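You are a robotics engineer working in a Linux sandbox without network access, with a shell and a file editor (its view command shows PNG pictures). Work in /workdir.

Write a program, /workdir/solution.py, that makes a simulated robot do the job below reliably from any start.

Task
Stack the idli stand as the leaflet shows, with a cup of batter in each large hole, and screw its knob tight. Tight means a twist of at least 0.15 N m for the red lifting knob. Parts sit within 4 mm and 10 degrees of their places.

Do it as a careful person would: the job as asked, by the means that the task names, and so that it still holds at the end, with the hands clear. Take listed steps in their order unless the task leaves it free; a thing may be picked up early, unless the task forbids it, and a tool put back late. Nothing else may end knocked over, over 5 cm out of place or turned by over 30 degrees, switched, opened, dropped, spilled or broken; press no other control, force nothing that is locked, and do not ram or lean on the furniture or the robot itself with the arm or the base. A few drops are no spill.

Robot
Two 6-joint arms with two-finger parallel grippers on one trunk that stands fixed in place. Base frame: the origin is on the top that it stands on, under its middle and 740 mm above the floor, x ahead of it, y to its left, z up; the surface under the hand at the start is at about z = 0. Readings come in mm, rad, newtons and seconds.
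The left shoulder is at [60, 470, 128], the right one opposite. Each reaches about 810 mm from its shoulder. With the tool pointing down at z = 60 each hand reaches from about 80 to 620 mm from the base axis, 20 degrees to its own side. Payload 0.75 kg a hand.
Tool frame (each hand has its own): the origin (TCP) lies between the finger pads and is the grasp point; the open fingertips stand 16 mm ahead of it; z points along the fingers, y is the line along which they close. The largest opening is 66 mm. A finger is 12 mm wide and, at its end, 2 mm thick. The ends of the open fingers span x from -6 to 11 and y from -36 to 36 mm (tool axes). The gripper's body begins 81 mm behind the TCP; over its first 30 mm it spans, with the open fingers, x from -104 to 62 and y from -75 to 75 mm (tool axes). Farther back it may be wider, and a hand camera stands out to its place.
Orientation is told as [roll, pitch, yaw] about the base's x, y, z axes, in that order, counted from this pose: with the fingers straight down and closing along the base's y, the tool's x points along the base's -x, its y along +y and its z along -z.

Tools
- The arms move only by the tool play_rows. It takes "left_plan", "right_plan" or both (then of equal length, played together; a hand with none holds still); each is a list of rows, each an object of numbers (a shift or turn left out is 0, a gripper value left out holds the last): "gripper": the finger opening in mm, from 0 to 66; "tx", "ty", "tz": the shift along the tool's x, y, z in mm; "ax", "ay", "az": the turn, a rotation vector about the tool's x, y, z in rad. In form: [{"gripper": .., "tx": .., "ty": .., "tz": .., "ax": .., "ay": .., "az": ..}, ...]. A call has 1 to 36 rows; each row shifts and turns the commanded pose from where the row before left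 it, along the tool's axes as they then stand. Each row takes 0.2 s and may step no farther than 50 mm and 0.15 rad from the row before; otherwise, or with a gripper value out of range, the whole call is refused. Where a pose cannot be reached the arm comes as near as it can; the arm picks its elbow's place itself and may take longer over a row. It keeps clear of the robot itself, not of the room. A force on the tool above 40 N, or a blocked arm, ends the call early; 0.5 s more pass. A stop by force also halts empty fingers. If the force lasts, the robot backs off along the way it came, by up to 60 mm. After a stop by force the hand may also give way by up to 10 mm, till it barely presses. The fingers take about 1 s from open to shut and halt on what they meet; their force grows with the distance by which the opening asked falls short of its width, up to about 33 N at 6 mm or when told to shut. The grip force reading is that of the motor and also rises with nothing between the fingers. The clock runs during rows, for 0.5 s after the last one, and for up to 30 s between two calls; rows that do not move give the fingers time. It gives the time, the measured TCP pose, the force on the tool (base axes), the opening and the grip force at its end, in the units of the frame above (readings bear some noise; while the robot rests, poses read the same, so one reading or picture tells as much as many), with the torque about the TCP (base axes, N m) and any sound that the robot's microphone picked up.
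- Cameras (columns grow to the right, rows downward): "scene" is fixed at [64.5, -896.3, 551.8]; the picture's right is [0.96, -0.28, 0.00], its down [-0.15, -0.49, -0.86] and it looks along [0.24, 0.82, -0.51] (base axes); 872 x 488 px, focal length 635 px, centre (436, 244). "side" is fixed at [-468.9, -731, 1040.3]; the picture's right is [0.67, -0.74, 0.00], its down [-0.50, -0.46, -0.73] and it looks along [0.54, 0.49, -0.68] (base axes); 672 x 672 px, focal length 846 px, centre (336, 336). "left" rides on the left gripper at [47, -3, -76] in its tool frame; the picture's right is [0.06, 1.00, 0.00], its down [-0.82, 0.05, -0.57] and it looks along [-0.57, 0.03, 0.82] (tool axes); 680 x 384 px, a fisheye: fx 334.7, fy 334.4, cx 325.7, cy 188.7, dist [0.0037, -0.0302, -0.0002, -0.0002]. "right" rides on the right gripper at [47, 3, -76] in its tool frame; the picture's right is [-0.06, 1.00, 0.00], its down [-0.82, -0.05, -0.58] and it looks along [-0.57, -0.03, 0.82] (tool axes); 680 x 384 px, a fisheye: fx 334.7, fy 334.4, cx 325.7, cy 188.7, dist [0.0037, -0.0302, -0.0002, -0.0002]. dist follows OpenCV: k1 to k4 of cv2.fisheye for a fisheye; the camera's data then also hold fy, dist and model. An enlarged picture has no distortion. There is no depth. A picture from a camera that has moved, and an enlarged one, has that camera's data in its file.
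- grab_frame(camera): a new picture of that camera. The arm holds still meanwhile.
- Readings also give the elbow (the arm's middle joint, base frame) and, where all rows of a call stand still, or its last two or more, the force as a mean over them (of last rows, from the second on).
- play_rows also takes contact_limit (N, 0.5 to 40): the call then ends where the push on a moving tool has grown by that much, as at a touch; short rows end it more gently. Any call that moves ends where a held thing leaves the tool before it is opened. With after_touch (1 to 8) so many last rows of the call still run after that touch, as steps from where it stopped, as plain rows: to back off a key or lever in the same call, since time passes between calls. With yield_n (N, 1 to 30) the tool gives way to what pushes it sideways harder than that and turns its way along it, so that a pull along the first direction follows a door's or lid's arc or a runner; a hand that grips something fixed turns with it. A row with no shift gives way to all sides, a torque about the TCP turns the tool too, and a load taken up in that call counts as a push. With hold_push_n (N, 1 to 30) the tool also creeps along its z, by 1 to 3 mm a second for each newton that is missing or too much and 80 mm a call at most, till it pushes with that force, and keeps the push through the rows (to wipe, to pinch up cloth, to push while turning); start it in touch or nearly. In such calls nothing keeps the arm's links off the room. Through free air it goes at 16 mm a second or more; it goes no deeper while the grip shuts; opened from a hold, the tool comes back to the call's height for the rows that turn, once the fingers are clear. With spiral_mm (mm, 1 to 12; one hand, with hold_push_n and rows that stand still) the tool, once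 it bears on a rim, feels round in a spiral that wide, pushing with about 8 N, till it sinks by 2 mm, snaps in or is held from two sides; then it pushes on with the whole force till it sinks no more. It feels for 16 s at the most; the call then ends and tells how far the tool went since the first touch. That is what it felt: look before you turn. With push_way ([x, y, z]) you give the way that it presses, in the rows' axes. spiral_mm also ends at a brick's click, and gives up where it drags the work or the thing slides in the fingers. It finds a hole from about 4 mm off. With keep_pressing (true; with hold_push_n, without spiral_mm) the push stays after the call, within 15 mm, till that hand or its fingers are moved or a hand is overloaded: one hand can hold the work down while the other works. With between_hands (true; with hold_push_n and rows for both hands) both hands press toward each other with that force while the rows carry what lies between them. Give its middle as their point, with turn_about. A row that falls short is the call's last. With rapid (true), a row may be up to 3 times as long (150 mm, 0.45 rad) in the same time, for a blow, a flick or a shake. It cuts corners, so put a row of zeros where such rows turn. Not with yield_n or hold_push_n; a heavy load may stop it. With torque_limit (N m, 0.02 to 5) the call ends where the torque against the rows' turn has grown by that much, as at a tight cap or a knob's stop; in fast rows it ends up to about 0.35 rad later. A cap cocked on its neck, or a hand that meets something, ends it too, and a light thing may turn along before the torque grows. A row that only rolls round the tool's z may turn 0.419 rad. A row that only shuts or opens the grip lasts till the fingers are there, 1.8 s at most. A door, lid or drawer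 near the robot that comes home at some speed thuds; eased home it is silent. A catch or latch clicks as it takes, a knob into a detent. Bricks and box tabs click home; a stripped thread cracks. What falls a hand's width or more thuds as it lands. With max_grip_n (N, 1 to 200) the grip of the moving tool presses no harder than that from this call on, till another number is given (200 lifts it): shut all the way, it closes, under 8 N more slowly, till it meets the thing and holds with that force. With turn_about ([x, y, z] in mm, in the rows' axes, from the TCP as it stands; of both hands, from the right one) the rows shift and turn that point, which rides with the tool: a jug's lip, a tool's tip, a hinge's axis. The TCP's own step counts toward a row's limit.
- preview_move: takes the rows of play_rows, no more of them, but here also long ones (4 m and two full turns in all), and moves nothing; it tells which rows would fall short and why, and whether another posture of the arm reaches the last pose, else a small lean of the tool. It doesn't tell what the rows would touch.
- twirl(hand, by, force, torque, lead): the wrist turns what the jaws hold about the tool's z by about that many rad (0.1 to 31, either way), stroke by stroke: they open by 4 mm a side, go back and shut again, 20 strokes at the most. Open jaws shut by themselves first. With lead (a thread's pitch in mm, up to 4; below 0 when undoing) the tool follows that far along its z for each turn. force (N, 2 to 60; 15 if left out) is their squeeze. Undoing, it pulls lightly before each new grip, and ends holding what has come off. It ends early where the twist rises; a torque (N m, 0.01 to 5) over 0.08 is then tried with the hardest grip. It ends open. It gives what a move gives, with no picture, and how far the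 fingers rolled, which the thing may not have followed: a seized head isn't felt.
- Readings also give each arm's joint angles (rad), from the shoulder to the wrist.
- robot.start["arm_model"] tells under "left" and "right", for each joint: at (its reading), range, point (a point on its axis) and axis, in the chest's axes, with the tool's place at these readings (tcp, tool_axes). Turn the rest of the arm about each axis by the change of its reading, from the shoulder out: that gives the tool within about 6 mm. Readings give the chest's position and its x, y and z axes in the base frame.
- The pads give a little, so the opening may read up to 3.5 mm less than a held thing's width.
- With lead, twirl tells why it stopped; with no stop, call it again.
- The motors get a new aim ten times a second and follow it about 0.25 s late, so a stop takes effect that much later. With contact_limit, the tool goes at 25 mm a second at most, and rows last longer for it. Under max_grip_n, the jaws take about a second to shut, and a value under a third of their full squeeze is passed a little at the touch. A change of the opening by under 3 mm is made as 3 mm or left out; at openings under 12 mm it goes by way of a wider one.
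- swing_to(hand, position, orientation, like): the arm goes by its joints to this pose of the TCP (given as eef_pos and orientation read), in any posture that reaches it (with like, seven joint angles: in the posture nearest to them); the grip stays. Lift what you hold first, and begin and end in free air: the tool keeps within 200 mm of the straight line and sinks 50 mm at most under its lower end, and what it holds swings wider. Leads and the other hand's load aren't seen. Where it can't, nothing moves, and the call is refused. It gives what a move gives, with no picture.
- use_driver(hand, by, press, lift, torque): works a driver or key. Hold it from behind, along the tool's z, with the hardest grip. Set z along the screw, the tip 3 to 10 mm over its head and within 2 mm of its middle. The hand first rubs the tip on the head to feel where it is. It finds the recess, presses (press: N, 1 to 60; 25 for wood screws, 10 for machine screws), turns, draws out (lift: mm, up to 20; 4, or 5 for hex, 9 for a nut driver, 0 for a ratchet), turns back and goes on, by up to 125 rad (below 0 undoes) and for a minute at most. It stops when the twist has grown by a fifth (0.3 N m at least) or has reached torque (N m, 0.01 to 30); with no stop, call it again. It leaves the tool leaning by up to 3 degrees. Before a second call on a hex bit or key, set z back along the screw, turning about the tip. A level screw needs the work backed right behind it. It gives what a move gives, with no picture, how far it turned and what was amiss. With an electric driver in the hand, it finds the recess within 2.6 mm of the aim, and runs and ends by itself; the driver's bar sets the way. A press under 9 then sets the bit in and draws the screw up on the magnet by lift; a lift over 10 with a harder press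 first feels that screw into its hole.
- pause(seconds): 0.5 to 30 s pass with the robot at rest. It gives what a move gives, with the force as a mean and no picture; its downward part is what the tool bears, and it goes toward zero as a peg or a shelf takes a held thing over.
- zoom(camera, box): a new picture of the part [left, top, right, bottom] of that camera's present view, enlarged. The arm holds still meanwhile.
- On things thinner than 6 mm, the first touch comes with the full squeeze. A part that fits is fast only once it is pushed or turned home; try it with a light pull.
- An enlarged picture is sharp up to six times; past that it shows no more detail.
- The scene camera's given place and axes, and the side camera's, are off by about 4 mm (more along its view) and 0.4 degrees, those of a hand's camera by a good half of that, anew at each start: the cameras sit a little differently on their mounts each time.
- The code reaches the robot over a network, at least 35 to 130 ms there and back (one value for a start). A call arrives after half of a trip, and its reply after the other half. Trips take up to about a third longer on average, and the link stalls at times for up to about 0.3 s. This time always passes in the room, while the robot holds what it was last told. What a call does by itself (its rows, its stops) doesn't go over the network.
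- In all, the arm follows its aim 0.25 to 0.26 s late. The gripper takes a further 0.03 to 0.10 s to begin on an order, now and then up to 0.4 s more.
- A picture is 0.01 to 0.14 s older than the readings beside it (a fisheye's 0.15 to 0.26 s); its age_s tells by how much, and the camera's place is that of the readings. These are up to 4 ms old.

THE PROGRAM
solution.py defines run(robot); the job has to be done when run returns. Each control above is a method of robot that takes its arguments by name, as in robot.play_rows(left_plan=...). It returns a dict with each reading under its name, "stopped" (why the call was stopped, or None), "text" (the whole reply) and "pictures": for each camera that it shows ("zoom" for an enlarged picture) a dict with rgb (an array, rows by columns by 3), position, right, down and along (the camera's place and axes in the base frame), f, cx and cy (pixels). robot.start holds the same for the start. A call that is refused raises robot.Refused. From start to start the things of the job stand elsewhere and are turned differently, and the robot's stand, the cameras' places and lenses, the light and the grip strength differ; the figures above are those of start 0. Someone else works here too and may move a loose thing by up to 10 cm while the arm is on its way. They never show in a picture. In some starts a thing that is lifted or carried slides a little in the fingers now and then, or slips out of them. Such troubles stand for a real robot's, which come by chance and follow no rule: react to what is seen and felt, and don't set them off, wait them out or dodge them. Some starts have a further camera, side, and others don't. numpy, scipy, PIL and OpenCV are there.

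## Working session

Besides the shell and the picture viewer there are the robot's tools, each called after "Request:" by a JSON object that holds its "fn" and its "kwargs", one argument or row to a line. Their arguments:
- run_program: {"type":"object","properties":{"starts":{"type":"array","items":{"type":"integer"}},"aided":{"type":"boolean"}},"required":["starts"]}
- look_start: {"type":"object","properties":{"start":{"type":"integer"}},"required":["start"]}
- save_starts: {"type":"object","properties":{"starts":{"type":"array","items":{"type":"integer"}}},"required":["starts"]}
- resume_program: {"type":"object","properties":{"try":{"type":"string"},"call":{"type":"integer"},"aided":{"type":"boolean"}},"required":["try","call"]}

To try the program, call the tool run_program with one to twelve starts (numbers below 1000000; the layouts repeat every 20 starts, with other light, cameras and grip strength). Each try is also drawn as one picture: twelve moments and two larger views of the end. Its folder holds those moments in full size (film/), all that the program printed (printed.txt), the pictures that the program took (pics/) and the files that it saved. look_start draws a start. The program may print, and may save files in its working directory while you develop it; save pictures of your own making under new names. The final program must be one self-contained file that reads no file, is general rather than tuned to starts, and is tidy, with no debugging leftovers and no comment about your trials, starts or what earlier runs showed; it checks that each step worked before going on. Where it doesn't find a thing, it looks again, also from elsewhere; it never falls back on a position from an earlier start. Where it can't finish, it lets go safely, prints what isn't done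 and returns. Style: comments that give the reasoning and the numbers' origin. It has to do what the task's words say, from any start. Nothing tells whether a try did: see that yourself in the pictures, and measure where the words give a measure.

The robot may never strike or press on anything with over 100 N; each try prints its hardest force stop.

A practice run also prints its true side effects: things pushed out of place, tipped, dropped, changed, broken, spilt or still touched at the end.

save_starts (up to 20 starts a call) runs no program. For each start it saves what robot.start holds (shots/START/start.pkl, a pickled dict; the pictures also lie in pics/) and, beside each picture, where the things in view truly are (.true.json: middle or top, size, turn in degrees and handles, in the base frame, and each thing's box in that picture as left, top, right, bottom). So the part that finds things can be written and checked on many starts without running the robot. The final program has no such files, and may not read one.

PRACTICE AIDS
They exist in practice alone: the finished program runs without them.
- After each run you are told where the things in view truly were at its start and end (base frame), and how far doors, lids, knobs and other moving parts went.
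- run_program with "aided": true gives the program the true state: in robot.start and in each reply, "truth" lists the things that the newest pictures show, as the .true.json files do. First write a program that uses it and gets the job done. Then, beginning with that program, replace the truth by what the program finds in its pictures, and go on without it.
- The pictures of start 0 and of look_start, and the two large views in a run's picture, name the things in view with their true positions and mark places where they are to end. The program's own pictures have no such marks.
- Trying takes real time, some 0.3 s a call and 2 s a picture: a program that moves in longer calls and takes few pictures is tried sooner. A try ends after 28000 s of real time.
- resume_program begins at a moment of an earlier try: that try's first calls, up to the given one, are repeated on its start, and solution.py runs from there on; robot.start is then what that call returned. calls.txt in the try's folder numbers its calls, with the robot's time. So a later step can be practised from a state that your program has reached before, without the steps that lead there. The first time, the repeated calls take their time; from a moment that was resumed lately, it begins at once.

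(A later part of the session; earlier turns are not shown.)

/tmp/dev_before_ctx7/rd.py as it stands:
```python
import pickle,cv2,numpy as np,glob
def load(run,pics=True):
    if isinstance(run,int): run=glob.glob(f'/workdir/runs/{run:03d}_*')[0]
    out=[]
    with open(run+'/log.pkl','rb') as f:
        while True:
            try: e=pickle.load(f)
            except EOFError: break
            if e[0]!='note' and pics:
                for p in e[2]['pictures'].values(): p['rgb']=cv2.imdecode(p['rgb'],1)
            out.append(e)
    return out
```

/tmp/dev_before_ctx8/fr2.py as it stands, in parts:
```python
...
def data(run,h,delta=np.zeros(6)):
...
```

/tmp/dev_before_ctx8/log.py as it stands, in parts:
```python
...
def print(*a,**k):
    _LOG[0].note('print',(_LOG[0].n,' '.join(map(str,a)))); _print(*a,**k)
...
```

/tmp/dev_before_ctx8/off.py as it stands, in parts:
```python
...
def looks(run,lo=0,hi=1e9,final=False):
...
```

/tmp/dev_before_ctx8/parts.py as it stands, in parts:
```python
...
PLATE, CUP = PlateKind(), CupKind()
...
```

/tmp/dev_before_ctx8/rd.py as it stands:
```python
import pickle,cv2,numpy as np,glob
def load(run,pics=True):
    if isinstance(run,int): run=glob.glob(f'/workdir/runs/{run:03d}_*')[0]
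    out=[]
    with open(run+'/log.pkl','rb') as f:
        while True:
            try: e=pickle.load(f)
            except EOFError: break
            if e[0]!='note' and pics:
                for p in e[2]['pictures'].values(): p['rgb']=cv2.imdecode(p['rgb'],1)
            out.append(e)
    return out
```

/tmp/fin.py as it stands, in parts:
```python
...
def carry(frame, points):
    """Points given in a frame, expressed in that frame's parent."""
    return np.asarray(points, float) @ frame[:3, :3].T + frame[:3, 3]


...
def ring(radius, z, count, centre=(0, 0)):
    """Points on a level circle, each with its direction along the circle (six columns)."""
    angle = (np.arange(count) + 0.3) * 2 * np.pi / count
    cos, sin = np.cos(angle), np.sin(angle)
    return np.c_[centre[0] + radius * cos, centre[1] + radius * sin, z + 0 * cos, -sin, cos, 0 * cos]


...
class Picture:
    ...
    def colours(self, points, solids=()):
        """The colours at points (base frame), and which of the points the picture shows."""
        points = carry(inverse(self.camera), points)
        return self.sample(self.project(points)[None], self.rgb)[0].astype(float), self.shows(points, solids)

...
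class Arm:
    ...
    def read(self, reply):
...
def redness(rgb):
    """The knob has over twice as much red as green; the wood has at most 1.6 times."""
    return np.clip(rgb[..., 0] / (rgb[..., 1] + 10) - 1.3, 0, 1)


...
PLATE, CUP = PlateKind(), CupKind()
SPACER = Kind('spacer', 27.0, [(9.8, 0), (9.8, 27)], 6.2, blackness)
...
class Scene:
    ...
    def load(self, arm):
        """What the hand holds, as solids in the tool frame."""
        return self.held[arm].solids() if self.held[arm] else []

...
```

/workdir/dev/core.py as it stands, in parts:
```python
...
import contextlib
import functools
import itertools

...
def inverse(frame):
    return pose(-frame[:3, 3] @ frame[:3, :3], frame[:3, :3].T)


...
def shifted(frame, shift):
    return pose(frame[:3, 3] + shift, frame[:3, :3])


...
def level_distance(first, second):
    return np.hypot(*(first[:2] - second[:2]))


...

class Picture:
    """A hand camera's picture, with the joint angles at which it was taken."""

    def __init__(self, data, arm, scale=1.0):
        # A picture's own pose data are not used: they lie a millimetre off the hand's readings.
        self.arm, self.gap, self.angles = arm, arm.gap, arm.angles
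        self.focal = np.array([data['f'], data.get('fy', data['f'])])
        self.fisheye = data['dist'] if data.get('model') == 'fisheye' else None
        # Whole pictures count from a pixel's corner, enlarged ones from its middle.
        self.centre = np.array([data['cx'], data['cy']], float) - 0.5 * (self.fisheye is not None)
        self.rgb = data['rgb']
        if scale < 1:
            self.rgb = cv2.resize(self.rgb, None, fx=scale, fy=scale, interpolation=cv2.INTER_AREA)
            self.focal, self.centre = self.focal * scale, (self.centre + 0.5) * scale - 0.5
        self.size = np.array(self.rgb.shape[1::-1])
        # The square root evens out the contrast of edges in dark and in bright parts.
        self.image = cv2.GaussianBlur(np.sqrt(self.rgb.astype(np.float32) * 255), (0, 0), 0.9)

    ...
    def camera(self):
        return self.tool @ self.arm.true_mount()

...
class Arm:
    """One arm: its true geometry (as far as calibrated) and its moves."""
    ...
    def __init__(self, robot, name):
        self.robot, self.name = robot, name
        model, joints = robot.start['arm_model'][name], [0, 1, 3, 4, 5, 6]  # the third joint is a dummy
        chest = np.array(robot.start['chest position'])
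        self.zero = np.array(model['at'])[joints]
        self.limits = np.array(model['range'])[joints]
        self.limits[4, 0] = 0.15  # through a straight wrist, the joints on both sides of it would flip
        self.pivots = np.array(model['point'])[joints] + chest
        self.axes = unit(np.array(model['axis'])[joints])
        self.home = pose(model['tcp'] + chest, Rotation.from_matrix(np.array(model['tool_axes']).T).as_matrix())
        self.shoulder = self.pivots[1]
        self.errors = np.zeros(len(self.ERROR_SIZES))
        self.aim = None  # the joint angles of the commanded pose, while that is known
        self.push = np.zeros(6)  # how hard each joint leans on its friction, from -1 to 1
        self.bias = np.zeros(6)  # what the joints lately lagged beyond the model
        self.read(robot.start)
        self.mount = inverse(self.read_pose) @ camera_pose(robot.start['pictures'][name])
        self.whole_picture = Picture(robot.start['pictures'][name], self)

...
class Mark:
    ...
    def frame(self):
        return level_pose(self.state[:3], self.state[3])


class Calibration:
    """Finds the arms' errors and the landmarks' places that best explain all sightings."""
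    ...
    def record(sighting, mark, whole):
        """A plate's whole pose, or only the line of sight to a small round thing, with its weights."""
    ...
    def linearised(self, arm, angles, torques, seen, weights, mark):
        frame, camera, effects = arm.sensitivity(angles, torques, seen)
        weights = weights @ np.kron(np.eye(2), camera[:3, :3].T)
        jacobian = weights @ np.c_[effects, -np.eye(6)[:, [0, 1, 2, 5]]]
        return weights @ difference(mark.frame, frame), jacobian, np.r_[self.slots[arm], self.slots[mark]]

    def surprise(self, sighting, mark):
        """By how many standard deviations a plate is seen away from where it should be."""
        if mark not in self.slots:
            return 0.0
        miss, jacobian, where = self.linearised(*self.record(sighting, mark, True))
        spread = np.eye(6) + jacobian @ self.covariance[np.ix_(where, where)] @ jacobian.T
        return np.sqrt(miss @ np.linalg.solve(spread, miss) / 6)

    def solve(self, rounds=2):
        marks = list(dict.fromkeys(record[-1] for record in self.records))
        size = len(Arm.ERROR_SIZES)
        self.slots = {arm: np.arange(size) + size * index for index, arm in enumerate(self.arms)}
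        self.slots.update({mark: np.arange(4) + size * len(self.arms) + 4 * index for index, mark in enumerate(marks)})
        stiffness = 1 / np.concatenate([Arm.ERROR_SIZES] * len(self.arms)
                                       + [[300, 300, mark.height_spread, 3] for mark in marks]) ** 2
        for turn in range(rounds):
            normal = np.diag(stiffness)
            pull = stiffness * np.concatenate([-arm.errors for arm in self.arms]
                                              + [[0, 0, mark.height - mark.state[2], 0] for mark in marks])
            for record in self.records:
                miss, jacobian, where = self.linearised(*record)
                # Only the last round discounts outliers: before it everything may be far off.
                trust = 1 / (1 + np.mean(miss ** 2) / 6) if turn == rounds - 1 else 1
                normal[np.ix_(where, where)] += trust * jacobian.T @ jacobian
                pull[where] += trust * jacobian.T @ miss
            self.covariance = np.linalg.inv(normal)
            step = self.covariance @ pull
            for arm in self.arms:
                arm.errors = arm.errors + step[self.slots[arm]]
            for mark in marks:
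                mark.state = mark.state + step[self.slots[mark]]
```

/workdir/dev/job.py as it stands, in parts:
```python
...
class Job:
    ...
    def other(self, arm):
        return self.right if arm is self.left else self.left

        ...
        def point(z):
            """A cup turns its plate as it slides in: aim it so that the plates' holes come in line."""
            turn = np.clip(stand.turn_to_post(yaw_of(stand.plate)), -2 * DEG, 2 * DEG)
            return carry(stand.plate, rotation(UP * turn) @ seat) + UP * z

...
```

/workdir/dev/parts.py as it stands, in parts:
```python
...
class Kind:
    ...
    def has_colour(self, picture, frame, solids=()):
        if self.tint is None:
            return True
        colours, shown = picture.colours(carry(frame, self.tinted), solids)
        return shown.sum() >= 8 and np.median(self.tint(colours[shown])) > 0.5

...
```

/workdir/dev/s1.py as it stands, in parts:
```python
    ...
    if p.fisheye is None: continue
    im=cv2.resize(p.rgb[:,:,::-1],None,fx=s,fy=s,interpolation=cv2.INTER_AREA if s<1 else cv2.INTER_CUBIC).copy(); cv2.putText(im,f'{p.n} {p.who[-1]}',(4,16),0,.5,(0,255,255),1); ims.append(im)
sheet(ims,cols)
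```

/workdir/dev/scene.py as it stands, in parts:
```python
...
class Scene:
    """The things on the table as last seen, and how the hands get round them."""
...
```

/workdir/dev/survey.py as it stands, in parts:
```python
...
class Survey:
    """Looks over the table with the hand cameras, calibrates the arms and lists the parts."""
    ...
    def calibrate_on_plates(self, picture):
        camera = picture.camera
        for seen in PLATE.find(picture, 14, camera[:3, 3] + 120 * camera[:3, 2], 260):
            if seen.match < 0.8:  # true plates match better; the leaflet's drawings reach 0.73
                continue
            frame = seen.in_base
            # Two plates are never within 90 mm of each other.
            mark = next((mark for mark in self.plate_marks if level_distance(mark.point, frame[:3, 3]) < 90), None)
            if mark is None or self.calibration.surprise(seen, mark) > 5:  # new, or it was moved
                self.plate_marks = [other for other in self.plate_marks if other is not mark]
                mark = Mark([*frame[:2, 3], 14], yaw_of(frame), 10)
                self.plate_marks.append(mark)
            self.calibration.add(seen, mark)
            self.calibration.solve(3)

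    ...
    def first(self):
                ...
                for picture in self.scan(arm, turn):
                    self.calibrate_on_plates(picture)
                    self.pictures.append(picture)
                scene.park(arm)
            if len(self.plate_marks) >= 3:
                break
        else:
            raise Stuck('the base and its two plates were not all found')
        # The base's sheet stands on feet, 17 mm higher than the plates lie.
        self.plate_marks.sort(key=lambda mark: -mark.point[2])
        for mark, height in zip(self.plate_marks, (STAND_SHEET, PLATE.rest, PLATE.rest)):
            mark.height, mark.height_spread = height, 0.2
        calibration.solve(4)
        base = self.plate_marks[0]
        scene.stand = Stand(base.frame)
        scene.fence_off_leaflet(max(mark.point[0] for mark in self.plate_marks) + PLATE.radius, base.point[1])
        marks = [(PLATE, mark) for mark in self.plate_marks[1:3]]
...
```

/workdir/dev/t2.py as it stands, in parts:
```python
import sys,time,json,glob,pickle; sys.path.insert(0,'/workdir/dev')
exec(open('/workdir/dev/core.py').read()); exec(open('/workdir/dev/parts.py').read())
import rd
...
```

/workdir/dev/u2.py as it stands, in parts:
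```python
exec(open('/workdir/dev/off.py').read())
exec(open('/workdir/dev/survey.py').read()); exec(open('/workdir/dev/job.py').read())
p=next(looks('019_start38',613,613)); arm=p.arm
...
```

Request:
{"fn": "save_starts", "kwargs": {
  "starts": [1020,1021,1022,1023,1024,1025,1026,1027,1028,1029,1030,1031,1032,1033,1034,1035,1036,1037,1038,1039]
}}

```text
shots/1020: start.pkl, pics/000_scene.true.json, pics/000_right.true.json, pics/000_left.true.json, pics/000_side.true.json
shots/1021: start.pkl, pics/000_scene.true.json, pics/000_right.true.json, pics/000_left.true.json, pics/000_side.true.json
shots/1022: start.pkl, pics/000_scene.true.json, pics/000_right.true.json, pics/000_left.true.json, pics/000_side.true.json
shots/1023: start.pkl, pics/000_scene.true.json, pics/000_right.true.json, pics/000_left.true.json, pics/000_side.true.json
shots/1024: start.pkl, pics/000_scene.true.json, pics/000_right.true.json, pics/000_left.true.json, pics/000_side.true.json
shots/1025: start.pkl, pics/000_scene.true.json, pics/000_right.true.json, pics/000_left.true.json, pics/000_side.true.json
shots/1026: start.pkl, pics/000_scene.true.json, pics/000_right.true.json, pics/000_left.true.json, pics/000_side.true.json
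shots/1027: start.pkl, pics/000_scene.true.json, pics/000_right.true.json, pics/000_left.true.json, pics/000_side.true.json
shots/1028: start.pkl, pics/000_scene.true.json, pics/000_right.true.json, pics/000_left.true.json, pics/000_side.true.json
shots/1029: start.pkl, pics/000_scene.true.json, pics/000_right.true.json, pics/000_left.true.json, pics/000_side.true.json
shots/1030: start.pkl, pics/000_scene.true.json, pics/000_right.true.json, pics/000_left.true.json, pics/000_side.true.json
shots/1031: start.pkl, pics/000_scene.true.json, pics/000_right.true.json, pics/000_left.true.json, pics/000_side.true.json
shots/1032: start.pkl, pics/000_scene.true.json, pics/000_right.true.json, pics/000_left.true.json, pics/000_side.true.json
shots/1033: start.pkl, pics/000_scene.true.json, pics/000_right.true.json, pics/000_left.true.json, pics/000_side.true.json
shots/1034: start.pkl, pics/000_scene.true.json, pics/000_right.true.json, pics/000_left.true.json, pics/000_side.true.json
shots/1035: start.pkl, pics/000_scene.true.json, pics/000_right.true.json, pics/000_left.true.json, pics/000_side.true.json
shots/1036: start.pkl, pics/000_scene.true.json, pics/000_right.true.json, pics/000_left.true.json, pics/000_side.true.json
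shots/1037: start.pkl, pics/000_scene.true.json, pics/000_right.true.json, pics/000_left.true.json, pics/000_side.true.json
shots/1038: start.pkl, pics/000_scene.true.json, pics/000_right.true.json, pics/000_left.true.json, pics/000_side.true.json
shots/1039: start.pkl, pics/000_scene.true.json, pics/000_right.true.json, pics/000_left.true.json, pics/000_side.true.json
```

Request:
{"fn": "save_starts", "kwargs": {
  "starts": [1040,1041,1042,1043,1044,1045,1046,1047,1048,1049,1050,1051,1052,1053,1054,1055,1056,1057,1058,1059]
}}

```text
shots/1040: start.pkl, pics/000_scene.true.json, pics/000_right.true.json, pics/000_left.true.json, pics/000_side.true.json
shots/1041: start.pkl, pics/000_scene.true.json, pics/000_right.true.json, pics/000_left.true.json, pics/000_side.true.json
shots/1042: start.pkl, pics/000_scene.true.json, pics/000_right.true.json, pics/000_left.true.json, pics/000_side.true.json
shots/1043: start.pkl, pics/000_scene.true.json, pics/000_right.true.json, pics/000_left.true.json, pics/000_side.true.json
shots/1044: start.pkl, pics/000_scene.true.json, pics/000_right.true.json, pics/000_left.true.json, pics/000_side.true.json
shots/1045: start.pkl, pics/000_scene.true.json, pics/000_right.true.json, pics/000_left.true.json, pics/000_side.true.json
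shots/1046: start.pkl, pics/000_scene.true.json, pics/000_right.true.json, pics/000_left.true.json, pics/000_side.true.json
shots/1047: start.pkl, pics/000_scene.true.json, pics/000_right.true.json, pics/000_left.true.json, pics/000_side.true.json
shots/1048: start.pkl, pics/000_scene.true.json, pics/000_right.true.json, pics/000_left.true.json, pics/000_side.true.json
shots/1049: start.pkl, pics/000_scene.true.json, pics/000_right.true.json, pics/000_left.true.json, pics/000_side.true.json
shots/1050: start.pkl, pics/000_scene.true.json, pics/000_right.true.json, pics/000_left.true.json, pics/000_side.true.json
shots/1051: start.pkl, pics/000_scene.true.json, pics/000_right.true.json, pics/000_left.true.json, pics/000_side.true.json
shots/1052: start.pkl, pics/000_scene.true.json, pics/000_right.true.json, pics/000_left.true.json, pics/000_side.true.json
shots/1053: start.pkl, pics/000_scene.true.json, pics/000_right.true.json, pics/000_left.true.json, pics/000_side.true.json
shots/1054: start.pkl, pics/000_scene.true.json, pics/000_right.true.json, pics/000_left.true.json, pics/000_side.true.json
shots/1055: start.pkl, pics/000_scene.true.json, pics/000_right.true.json, pics/000_left.true.json, pics/000_side.true.json
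shots/1056: start.pkl, pics/000_scene.true.json, pics/000_right.true.json, pics/000_left.true.json, pics/000_side.true.json
shots/1057: start.pkl, pics/000_scene.true.json, pics/000_right.true.json, pics/000_left.true.json, pics/000_side.true.json
shots/1058: start.pkl, pics/000_scene.true.json, pics/000_right.true.json, pics/000_left.true.json, pics/000_side.true.json
shots/1059: start.pkl, pics/000_scene.true.json, pics/000_right.true.json, pics/000_left.true.json, pics/000_side.true.json
```

```bash
cd /workdir; python3 - <<'E'
import cv2,numpy as np,glob,sys
sys.path.insert(0,'dev'); import rd
rows=[]
for st in [*range(20),*range(1000,1060)]:
    for c in('left','right'):
        im=cv2.imread(f'shots/{st}/pics/000_{c}.png'); m=im[20:200,150:530].reshape(-1,3).astype(float)
        g=m[m[:,1]>m[:,2]+8]; w=m[(m[:,2]>m[:,1]+8)&(m[:,1]>m[:,0]+8)]
        rows.append((np.median(g[:,1]) if len(g)>50 else 0,np.median(w[:,2]) if len(w)>50 else 0,np.median(w[:,2]/w[:,0]),np.percentile(m.min(1),97),st,c,im))
a=np.array([r[:4] for r in rows]); print(np.percentile(a,[0,5,25,50,75,95,100],axis=0).round(2))
im=cv2.imdecode(rd.load('/workdir/runs/020_start57',False)[0][2]['pictures']['left']['rgb'],1)[:,:,::-1]
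m=im[20:200,150:530].reshape(-1,3).astype(float); print('57',np.median(m[m[:,1]>m[:,2]+8][:,1]),np.percentile(m.min(1),97))
L=[r for r in rows if r[5]=='left']; R=[r for r in rows if r[5]=='right']
sel=sorted(L,key=lambda r:r[0])[:5]+sorted(L,key=lambda r:-r[0])[:3]+sorted(L,key=lambda r:r[2])[:2]+sorted(R,key=lambda r:r[1])[:4]+sorted(R,key=lambda r:-r[1])[:3]+sorted(R,key=lambda r:r[2])[:1]+sorted(rows,key=lambda r:-r[2])[:2]
ims=[cv2.putText(cv2.resize(r[6],None,fx=.48,fy=.48,interpolation=cv2.INTER_AREA),f'{r[4]} {r[5]}',(4,16),0,.5,(0,255,255),1) for r in sel]
cv2.imwrite('pics/m.png',np.vstack([np.hstack(ims[i:i+5]) for i in range(0,20,5)]))
E
```

```text
[[ 85.    86.     1.22 108.  ]
 [ 96.   110.9    1.38 114.95]
 [111.5  125.75   1.65 142.  ]
 [122.   146.5    1.78 178.5 ]
 [136.25 169.     1.85 209.25]
 [154.15 208.     2.   246.05]
 [174.   234.     2.15 254.  ]]
57 72.0 130.0<stdin>:8: RuntimeWarning: divide by zero encountered in divide
```

View /workdir/pics/m.png

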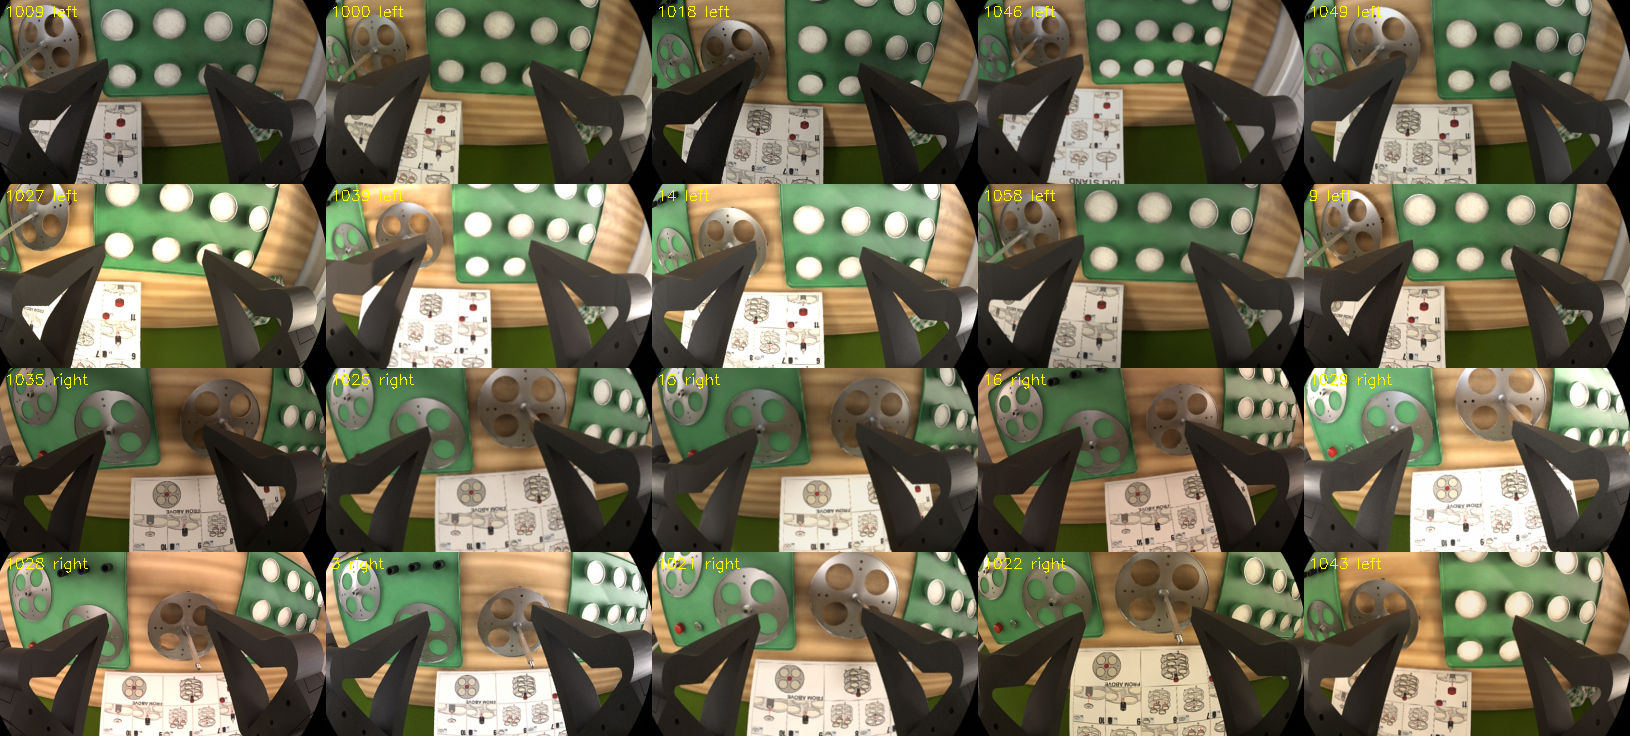

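```bash
cd /workdir && cat > dev/u4.py <<'E'
exec(open('/workdir/dev/off.py').read())
import glob,os,collections
def level(rgb):
    m=rgb.reshape(-1,3).astype(float); g=m[(m[:,1]>1.15*m[:,0])&(m[:,2]>0.5*m[:,1])&(m[:,1]>30)]
    return np.median(g[:,1]),len(g)
for run in sys.argv[1:]:
    D=collections.defaultdict(list); lv={}; per=collections.defaultdict(list)
    for p in looks(run):
        if p.fisheye is None: continue
        a=p.arm.name
        if a not in lv: lv[a]=level(p.arm.whole_picture.rgb)
        if p.n<51: per[a].append(level(p.rgb)[0])
        for f in p.fits:
            if f['base'] is None or f['match']<0.45 or 'sight' not in f['who']: continue
            z=f['base'][2,3]; w=p.who[-1]
            if a=='left' and w in('sight_part','inspect','look_round','look_at'): k=CUP
            elif a=='right' and w=='sight_part' and 24<z<35 and f['match']>.7: k=SPACER
            else: continue
            c,s=p.colours(carry(f['base'],k.tinted))
            if s.sum()<8: continue
            if k is SPACER and np.median(redness(c[s]))>.5: continue
            D[k.name+(' tray' if w=='sight_part' else ' stand')].append(np.median(c[s].min(1) if k is CUP else c[s].max(1))*125/lv[a][0])
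            if w=='sight_part':
                c,s=p.colours(ring(k.radius+16,4,24,f['base'][:2,3])[:,:3])
                if s.sum()>4: D[k.name+' ground'].append(np.median(c[s].min(1) if k is CUP else c[s].max(1))*125/lv[a][0])
    print(run[-7:],{a:(int(v[0]),v[1]//1000,int(np.nanmedian(per[a]))) for a,v in lv.items()},{k:np.percentile(v,[0,50,100]).astype(int).tolist() for k,v in sorted(D.items())},flush=True)
E
R=$(ls runs | grep -E "^0(17|20)_"); (python3 dev/u4.py $(echo "$R" | head -10) > /tmp/a.txt 2>&1 & python3 dev/u4.py $(echo "$R" | tail -10) > /tmp/b.txt 2>&1; wait); cat /tmp/a.txt /tmp/b.txt | tr -d "'" | cut -c1-250
```

```text
start20 {left: (126, 49, 125), right: (142, 47, 141)} {cup ground: [65, 78, 90], cup stand: [168, 211, 227], cup tray: [153, 192, 217], spacer ground: [119, 126, 132], spacer tray: [55, 56, 63]}
start23 {left: (129, 48, 109), right: (119, 51, 127)} {cup ground: [63, 74, 87], cup stand: [169, 192, 210], cup tray: [129, 176, 197], spacer ground: [116, 120, 142], spacer tray: [49, 51, 65]}
start25 {left: (105, 50, 98), right: (123, 51, 130)} {cup ground: [60, 71, 75], cup stand: [200, 211, 233], cup tray: [155, 190, 203], spacer ground: [108, 113, 141], spacer tray: [39, 42, 54]}
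start26 {left: (115, 41, 121), right: (141, 45, 135)} {cup ground: [81, 86, 103], cup stand: [184, 219, 236], cup tray: [153, 200, 239], spacer ground: [109, 110, 112], spacer tray: [47, 48, 49]}
start27 {left: (125, 48, 116), right: (115, 47, 124)} {cup ground: [62, 75, 88], cup stand: [175, 209, 235], cup tray: [154, 190, 210], spacer ground: [108, 131, 148], spacer tray: [52, 59, 69]}
start28 {left: (120, 53, 125), right: (125, 40, 134)} {cup ground: [64, 88, 107], cup stand: [175, 233, 263], cup tray: [146, 203, 245], spacer ground: [115, 131, 141], spacer tray: [57, 68, 76]}
start29 {left: (125, 54, 118), right: (126, 47, 142)} {cup ground: [59, 80, 87], cup stand: [189, 220, 245], cup tray: [135, 206, 232], spacer ground: [135, 139, 145], spacer tray: [62, 62, 66]}
start30 {left: (134, 56, 145), right: (127, 47, 142)} {cup ground: [43, 89, 107], cup stand: [186, 236, 237], cup tray: [131, 220, 236], spacer ground: [116, 139, 161], spacer tray: [57, 74, 88]}
start41 {left: (118, 45, 116), right: (156, 49, 176)} {cup ground: [52, 83, 99], cup stand: [170, 219, 240], cup tray: [141, 197, 225], spacer ground: [114, 125, 147], spacer tray: [55, 56, 71]}
start42 {left: (104, 53, 108), right: (124, 37, 122)} {cup ground: [66, 83, 100], cup stand: [216, 234, 259], cup tray: [154, 202, 254], spacer ground: [98, 108, 126], spacer tray: [43, 49, 56]}
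start44 {left: (128, 41, 115), right: (115, 43, 118)} {cup ground: [59, 74, 92], cup stand: [167, 223, 244], cup tray: [109, 182, 230], spacer ground: [126, 138, 143], spacer tray: [61, 66, 71]}
start51 {left: (126, 43, 125), right: (133, 44, 150)} {cup ground: [70, 81, 91], cup stand: [175, 221, 240], cup tray: [137, 199, 227], spacer ground: [121, 125, 140], spacer tray: [53, 59, 66]}
start52 {left: (117, 49, 115), right: (128, 47, 125)} {cup ground: [71, 83, 99], cup stand: [188, 222, 251], cup tray: [140, 199, 218], spacer ground: [104, 121, 144], spacer tray: [43, 51, 64]}
start53 {left: (104, 53, 91), right: (109, 40, 123)} {cup ground: [60, 81, 101], cup stand: [215, 232, 259], cup tray: [139, 188, 233], spacer ground: [116, 118, 125], spacer tray: [37, 40, 42]}
start54 {left: (117, 48, 107), right: (134, 35, 138)} {cup ground: [60, 70, 79], cup stand: [165, 186, 208], cup tray: [120, 160, 188], spacer ground: [111, 116, 135], spacer tray: [36, 42, 50]}
start55 {left: (118, 50, 119), right: (118, 48, 129)} {cup ground: [62, 84, 102], cup stand: [176, 245, 265], cup tray: [130, 193, 225], spacer ground: [108, 129, 156], spacer tray: [48, 60, 78]}
start56 {left: (180, 49, 153), right: (149, 51, 161)} {}
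start57 {left: (75, 48, 71), right: (106, 51, 105)} {cup ground: [48, 73, 90], cup stand: [221, 268, 301], cup tray: [135, 189, 288], spacer ground: [110, 118, 139], spacer tray: [43, 48, 53]}
start58 {left: (107, 57, 118), right: (143, 47, 130)} {cup ground: [58, 84, 100], cup stand: [212, 283, 297], cup tray: [122, 228, 259], spacer ground: [88, 105, 125], spacer tray: [46, 52, 68]}
start59 {left: (129, 50, 128), right: (133, 46, 137)} {cup ground: [70, 83, 100], cup stand: [181, 212, 235], cup tray: [127, 182, 210], spacer ground: [117, 124, 135], spacer tray: [54, 62, 66]}
```

```bash
cd /workdir && python3 - <<'E'
def sub(f,a,b,n=1):
    s=open(f).read(); assert s.count(a)==n,(f,a,s.count(a)); open(f,'w').write(s.replace(a,b))
c='dev/core.py'; p='dev/parts.py'; s='dev/scene.py'; v='dev/survey.py'; j='dev/job.py'
sub(c,'''class Picture:
''','''def exposure_gain(rgb):
    """What brings the trays' green to 125, so that one set of colour tests does for dim and bright light."""
    red, green, blue = rgb.reshape(-1, 3).T.astype(float)
    tray = green[(green > 1.15 * red) & (blue > 0.5 * green) & (green > 30)]  # the floor is green, but lacks blue
    return float(np.clip(125 / np.median(tray), 0.6, 2.2)) if len(tray) > 2000 else 1.0


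class Picture:
''')
sub(c,"        self.rgb = data['rgb']\n","        self.rgb = data['rgb'].astype(np.float32) * arm.gain\n")
sub(c,"np.sqrt(self.rgb.astype(np.float32) * 255)","np.sqrt(self.rgb * 255)")
sub(c,"        self.whole_picture = Picture(","        self.gain = exposure_gain(robot.start['pictures'][name]['rgb'])\n        self.whole_picture = Picture(")
sub(p,"np.median(self.tint(colours[shown])) > 0.5","np.median(self.tint(colours[shown])) > 0.35")
sub(c,'''    def solve(self, rounds=2):''','''    def likeliest_move(self):
        """How much of the misses (a chi-square) one move of one landmark would explain, and its records from before."""
        best = 0, []
        for mark in dict.fromkeys(record[-1] for record in self.records):
            indices = [index for index, record in enumerate(self.records) if record[-1] is mark]
            pull, own, shared = np.zeros(4), 1e-6 * np.eye(4), np.zeros((len(self.covariance), 4))
            for count, index in enumerate(indices[:-1], 1):
                miss, jacobian, where = self.linearised(*self.records[index])
                pull += jacobian[:, -4:].T @ miss
                own += jacobian[:, -4:].T @ jacobian[:, -4:]
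                shared[where] += jacobian.T @ jacobian[:, -4:]
                best = max(best, (pull @ np.linalg.solve(own - shared.T @ self.covariance @ shared, pull), indices[:count]))
        return best

    def allow_for_moves(self):
        """A short move passes for an error of the arms at first; it shows once all sightings are in."""
        self.solve(2, discount=False)
        explained, earlier = self.likeliest_move()
        dbg('move', explained, earlier)
        if explained > 60:
            old_place = copy.deepcopy(self.records[earlier[0]][-1])
            for index in earlier:
                self.records[index] = *self.records[index][:-1], old_place
        self.solve(4)

    def solve(self, rounds=2, discount=True):''')
sub(c,"if turn == rounds - 1 else 1","if discount and turn == rounds - 1 else 1")
sub(c,"import functools\n","import copy\nimport functools\n")
sub(v,'''            # Two plates are never within 90 mm of each other.
            mark = next((mark for mark in self.plate_marks if level_distance(mark.point, frame[:3, 3]) < 90), None)
            if mark is None or self.calibration.surprise(seen, mark) > 5:  # new, or it was moved
''','''            # Two plates are at least 176 mm apart, and none is moved by more than 100.
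            mark = min((mark for mark in self.plate_marks if level_distance(mark.point, frame[:3, 3]) < 135),
                       key=lambda mark: level_distance(mark.point, frame[:3, 3]), default=None)
            if mark is None or self.calibration.surprise(seen, mark) > 3:  # new, or it was moved
''')
sub(v,'''        # The base's sheet stands on feet''','''        calibration.allow_for_moves()
        # The base's sheet stands on feet''')
E
sed -i 's/im=cv2.resize(p.rgb\[:,:,::-1\],/im=cv2.resize(p.rgb[:,:,::-1].clip(0,255).astype(np.uint8),/' dev/off.py dev/s1.py
cat > dev/u3.py <<'E'
# replay of the survey's plate calibration; optional fake move
exec(open('/workdir/dev/off.py').read())
exec(open('/workdir/dev/survey.py').read())
import os
OUT=[]
def dbg(*a): OUT.append(a)
_sur=Calibration.surprise
def sur(s,*a): r=_sur(s,*a); SUR.append(r); return r
Calibration.surprise=sur
g=np.random.default_rng(0); _find=PLATE.find
for run in sys.argv[1:]:
    P=[p for p in looks(run,0,51) if 'first' in p.who]
    arms={}
    for p in P: arms.setdefault(p.arm.name,copy.copy(p.arm))
    for a in arms.values(): a.whole_picture.arm=a
    for p in P: p.arm=arms[p.arm.name]
    P=[arms[n].whole_picture for n in('left','right')]+P; cache={}
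    for trial in range(7):
        for a in arms.values(): a.errors=a.errors*0
        sc=Scene([arms['left'],arms['right']]); sv=Survey(sc); SUR=[]; OUT.clear()
        if trial:
            which=g.integers(3); d=[5,10,20,35,60,100][trial-1]; an=g.uniform(0,6.28); M=ref[which]
            idx=[i for i,p in enumerate(P) if any(level_distance(b[:3,3],M)<80 for b in bases[i])]; cut=idx[g.integers(len(idx)-1)]
        for i,p in enumerate(P):
            if not trial: cache[i]=_find(p,14,p.camera[:3,3]+120*p.camera[:3,2],260); F=cache[i]
            else:
                F=[copy.copy(x) for x in cache[i]]
                for x,b in zip(F,bases[i]):
                    if i<=cut and level_distance(b[:3,3],M)<80: x.frame=x.frame@inverse(b)@shifted(b,d*np.array([np.cos(an),np.sin(an),0]))
            PLATE.find=lambda *a:F; sv.calibrate_on_plates(p)
        sv.calibration.allow_for_moves()
        sv.plate_marks.sort(key=lambda m:-m.point[2])
        for m,h in zip(sv.plate_marks,(24,7,7)): m.height,m.height_spread=h,.2
        sv.calibration.solve(4)
        if not trial:
            ref=[m.point for m in sv.plate_marks]; bases=[[x.in_base for x in cache[i] if x.match>=.8] for i in range(len(P))]
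            for i in cache: cache[i]=[x for x in cache[i] if x.match>=.8]
            print(run[-7:],'surprise',round(max(SUR),1),'chi',round(OUT[0][1]),len(ref),ref[0].round(),'err',round(max(np.abs(a.errors/Arm.ERROR_SIZES).max() for a in arms.values()),1),end=' | ')
        else: print(f'{d}:{OUT[0][1]:.0f}/{max(min(level_distance(m.point,r) for r in ref) for m in sv.plate_marks):.1f}'+('!'*(len(sv.plate_marks)!=3)),end=' ')
    print(flush=True)
E
R=$(ls runs | grep -E "^0(17|19|20)_"); (python3 dev/u3.py $(echo "$R" | head -14) > /tmp/a.txt 2>&1 & python3 dev/u3.py $(echo "$R" | tail -14) > /tmp/b.txt 2>&1; wait); cat /tmp/a.txt /tmp/b.txt | cut -c1-200
```

```text
start20 surprise 0.8 chi 6 3 [400.   8.  24.] err 1.2 | 5:5/0.2 10:29/5.9 20:5/0.5 35:6/0.2 60:5/0.2 100:6/0.6 
start23 surprise 12.9 chi 2 3 [305.   8.  24.] err 0.9 | 5:2/0.1 10:2/0.2 20:2/0.1 35:3/0.6 60:2/0.1 100:2/102.1! 
start25 surprise 1.0 chi 3 3 [389.   1.  24.] err 0.7 | 5:39/3.5 10:3/0.7 20:3/0.4 35:3/0.2 60:3/0.0 100:3/2.1 
start26 surprise 13.3 chi 3 3 [305.  25.  24.] err 1.8 | 5:120/0.3 10:4/0.6 20:3/0.6 35:3/0.6 60:2/0.8 100:3/0.3 
start27 surprise 0.8 chi 5 3 [365. -15.  24.] err 1.1 | 5:11/1.1 10:4/0.5 20:7/0.2 35:6/0.2 60:6/0.2 100:6/0.3 
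start28 surprise 0.7 chi 3 3 [396.   8.  24.] err 1.6 | 5:75/0.7 10:225/0.2 20:2/0.1 35:1/0.2 60:2/1.1 100:2/0.4 
start29 surprise 0.9 chi 3 3 [375.  12.  24.] err 1.2 | 5:3/0.3 10:3/0.7 20:4/0.5 35:3/0.6 60:4/0.4 100:3/0.2 
start30 surprise 0.9 chi 7 3 [369.  -2.  24.] err 2.1 | 5:62/0.5 10:6/0.4 20:58/10.4 35:6/0.5 60:7/0.1 100:7/0.6 
start21 surprise 1.1 chi 6 3 [382.  10.  24.] err 1.3 | 5:110/0.3 10:7/0.3 20:5/0.9 35:6/0.6 60:6/0.6 100:4/0.5 
start22 surprise 1.1 chi 4 3 [410.   4.  24.] err 1.2 | 5:47/0.5 10:5/1.5 20:6/0.1 35:4/1.1 60:4/0.6 100:4/0.4 
start31 surprise 0.8 chi 2 3 [391.   1.  24.] err 1.1 | 5:2/0.1 10:2/0.3 20:2/0.1 35:2/0.6 60:25/28.1 100:2/0.2 
start32 surprise 0.7 chi 1 3 [354.   1.  24.] err 0.9 | 5:1/0.5 10:2/0.3 20:1/0.5 35:1/0.5 60:2/0.3 100:2/0.3 
start35 surprise 0.8 chi 4 3 [395.  -3.  24.] err 0.6 | 5:163/0.3 10:37/4.0 20:3/0.3 35:7/19.9 60:30/17.4 100:4/0.1 
start36 surprise 1.5 chi 8 3 [394. -34.  24.] err 1.5 | 5:8/0.3 10:7/0.3 20:8/0.2 35:7/0.3 60:2/0.6 100:6/0.3 
start37 surprise 0.9 chi 3 3 [381.  -2.  24.] err 1.2 | 5:148/0.1 10:26/3.5 20:3/0.3 35:5/0.2 60:5/0.2 100:3/0.4 
start38 surprise 0.8 chi 3 3 [403.  -9.  24.] err 1.0 | 5:3/0.2 10:4/0.4 20:3/0.4 35:3/1.0 60:3/0.3 100:4/0.9 
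start41 surprise 1.2 chi 5 3 [381.  10.  24.] err 1.2 | 5:59/4.5 10:6/0.4 20:6/0.4 35:5/0.5 60:3/0.2 100:2/3.7 
start42 surprise 0.7 chi 2 3 [411.   5.  24.] err 1.1 | 5:121/0.4 10:2/0.4 20:2/0.2 35:2/0.2 60:2/0.2 100:3/0.1 
start44 surprise 1.0 chi 12 3 [370.  43.  24.] err 1.9 | 5:80/0.3 10:11/0.4 20:10/0.3 35:6/0.5 60:7/0.3 100:4/1.1 
start51 surprise 1.0 chi 5 3 [392.   1.  24.] err 1.4 | 5:111/0.2 10:323/0.1 20:5/0.2 35:4/0.2 60:3/1.2 100:5/0.2 
start52 surprise 0.8 chi 4 3 [355.   2.  24.] err 1.6 | 5:4/0.4 10:3/0.8 20:3/0.4 35:4/0.1 60:3/0.4 100:4/0.4 
start53 surprise 0.6 chi 2 3 [397. -52.  24.] err 1.2 | 5:64/0.4 10:1/0.5 20:3/7.0 35:2/0.7 60:2/0.1 100:3/0.2 
start54 surprise 0.9 chi 6 3 [398. -55.  24.] err 1.1 | 5:74/0.1 10:6/0.2 20:7/0.6 35:6/0.5 60:5/0.1 100:6/0.1 
start55 surprise 0.9 chi 5 3 [395.  -4.  24.] err 1.5 | 5:47/0.5 10:5/1.4 20:5/0.2 35:5/0.5 60:5/0.3 100:5/0.3 
start56 surprise 4.3 chi 4 3 [326. -48.  24.] err 1.5 | 5:84/0.1 10:4/0.2 20:4/0.1 35:3/0.6 60:20/28.6 100:4/0.4 
start57 surprise 0.8 chi 3 3 [378.  -1.  24.] err 1.4 | 5:3/0.3 10:3/0.2 20:3/0.3 35:3/0.9 60:4/0.2 100:3/0.6 
start58 surprise 0.9 chi 3 3 [404.  -9.  24.] err 1.2 | 5:3/0.2 10:49/4.8 20:3/0.2 35:7/21.5 60:32/16.7 100:5/0.0 
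start59 surprise 1.1 chi 11 3 [378.  49.  24.] err 1.4 | 5:10/0.4 10:11/0.9 20:8/0.5 35:8/1.0 60:11/0.6 100:11/0.5 
```

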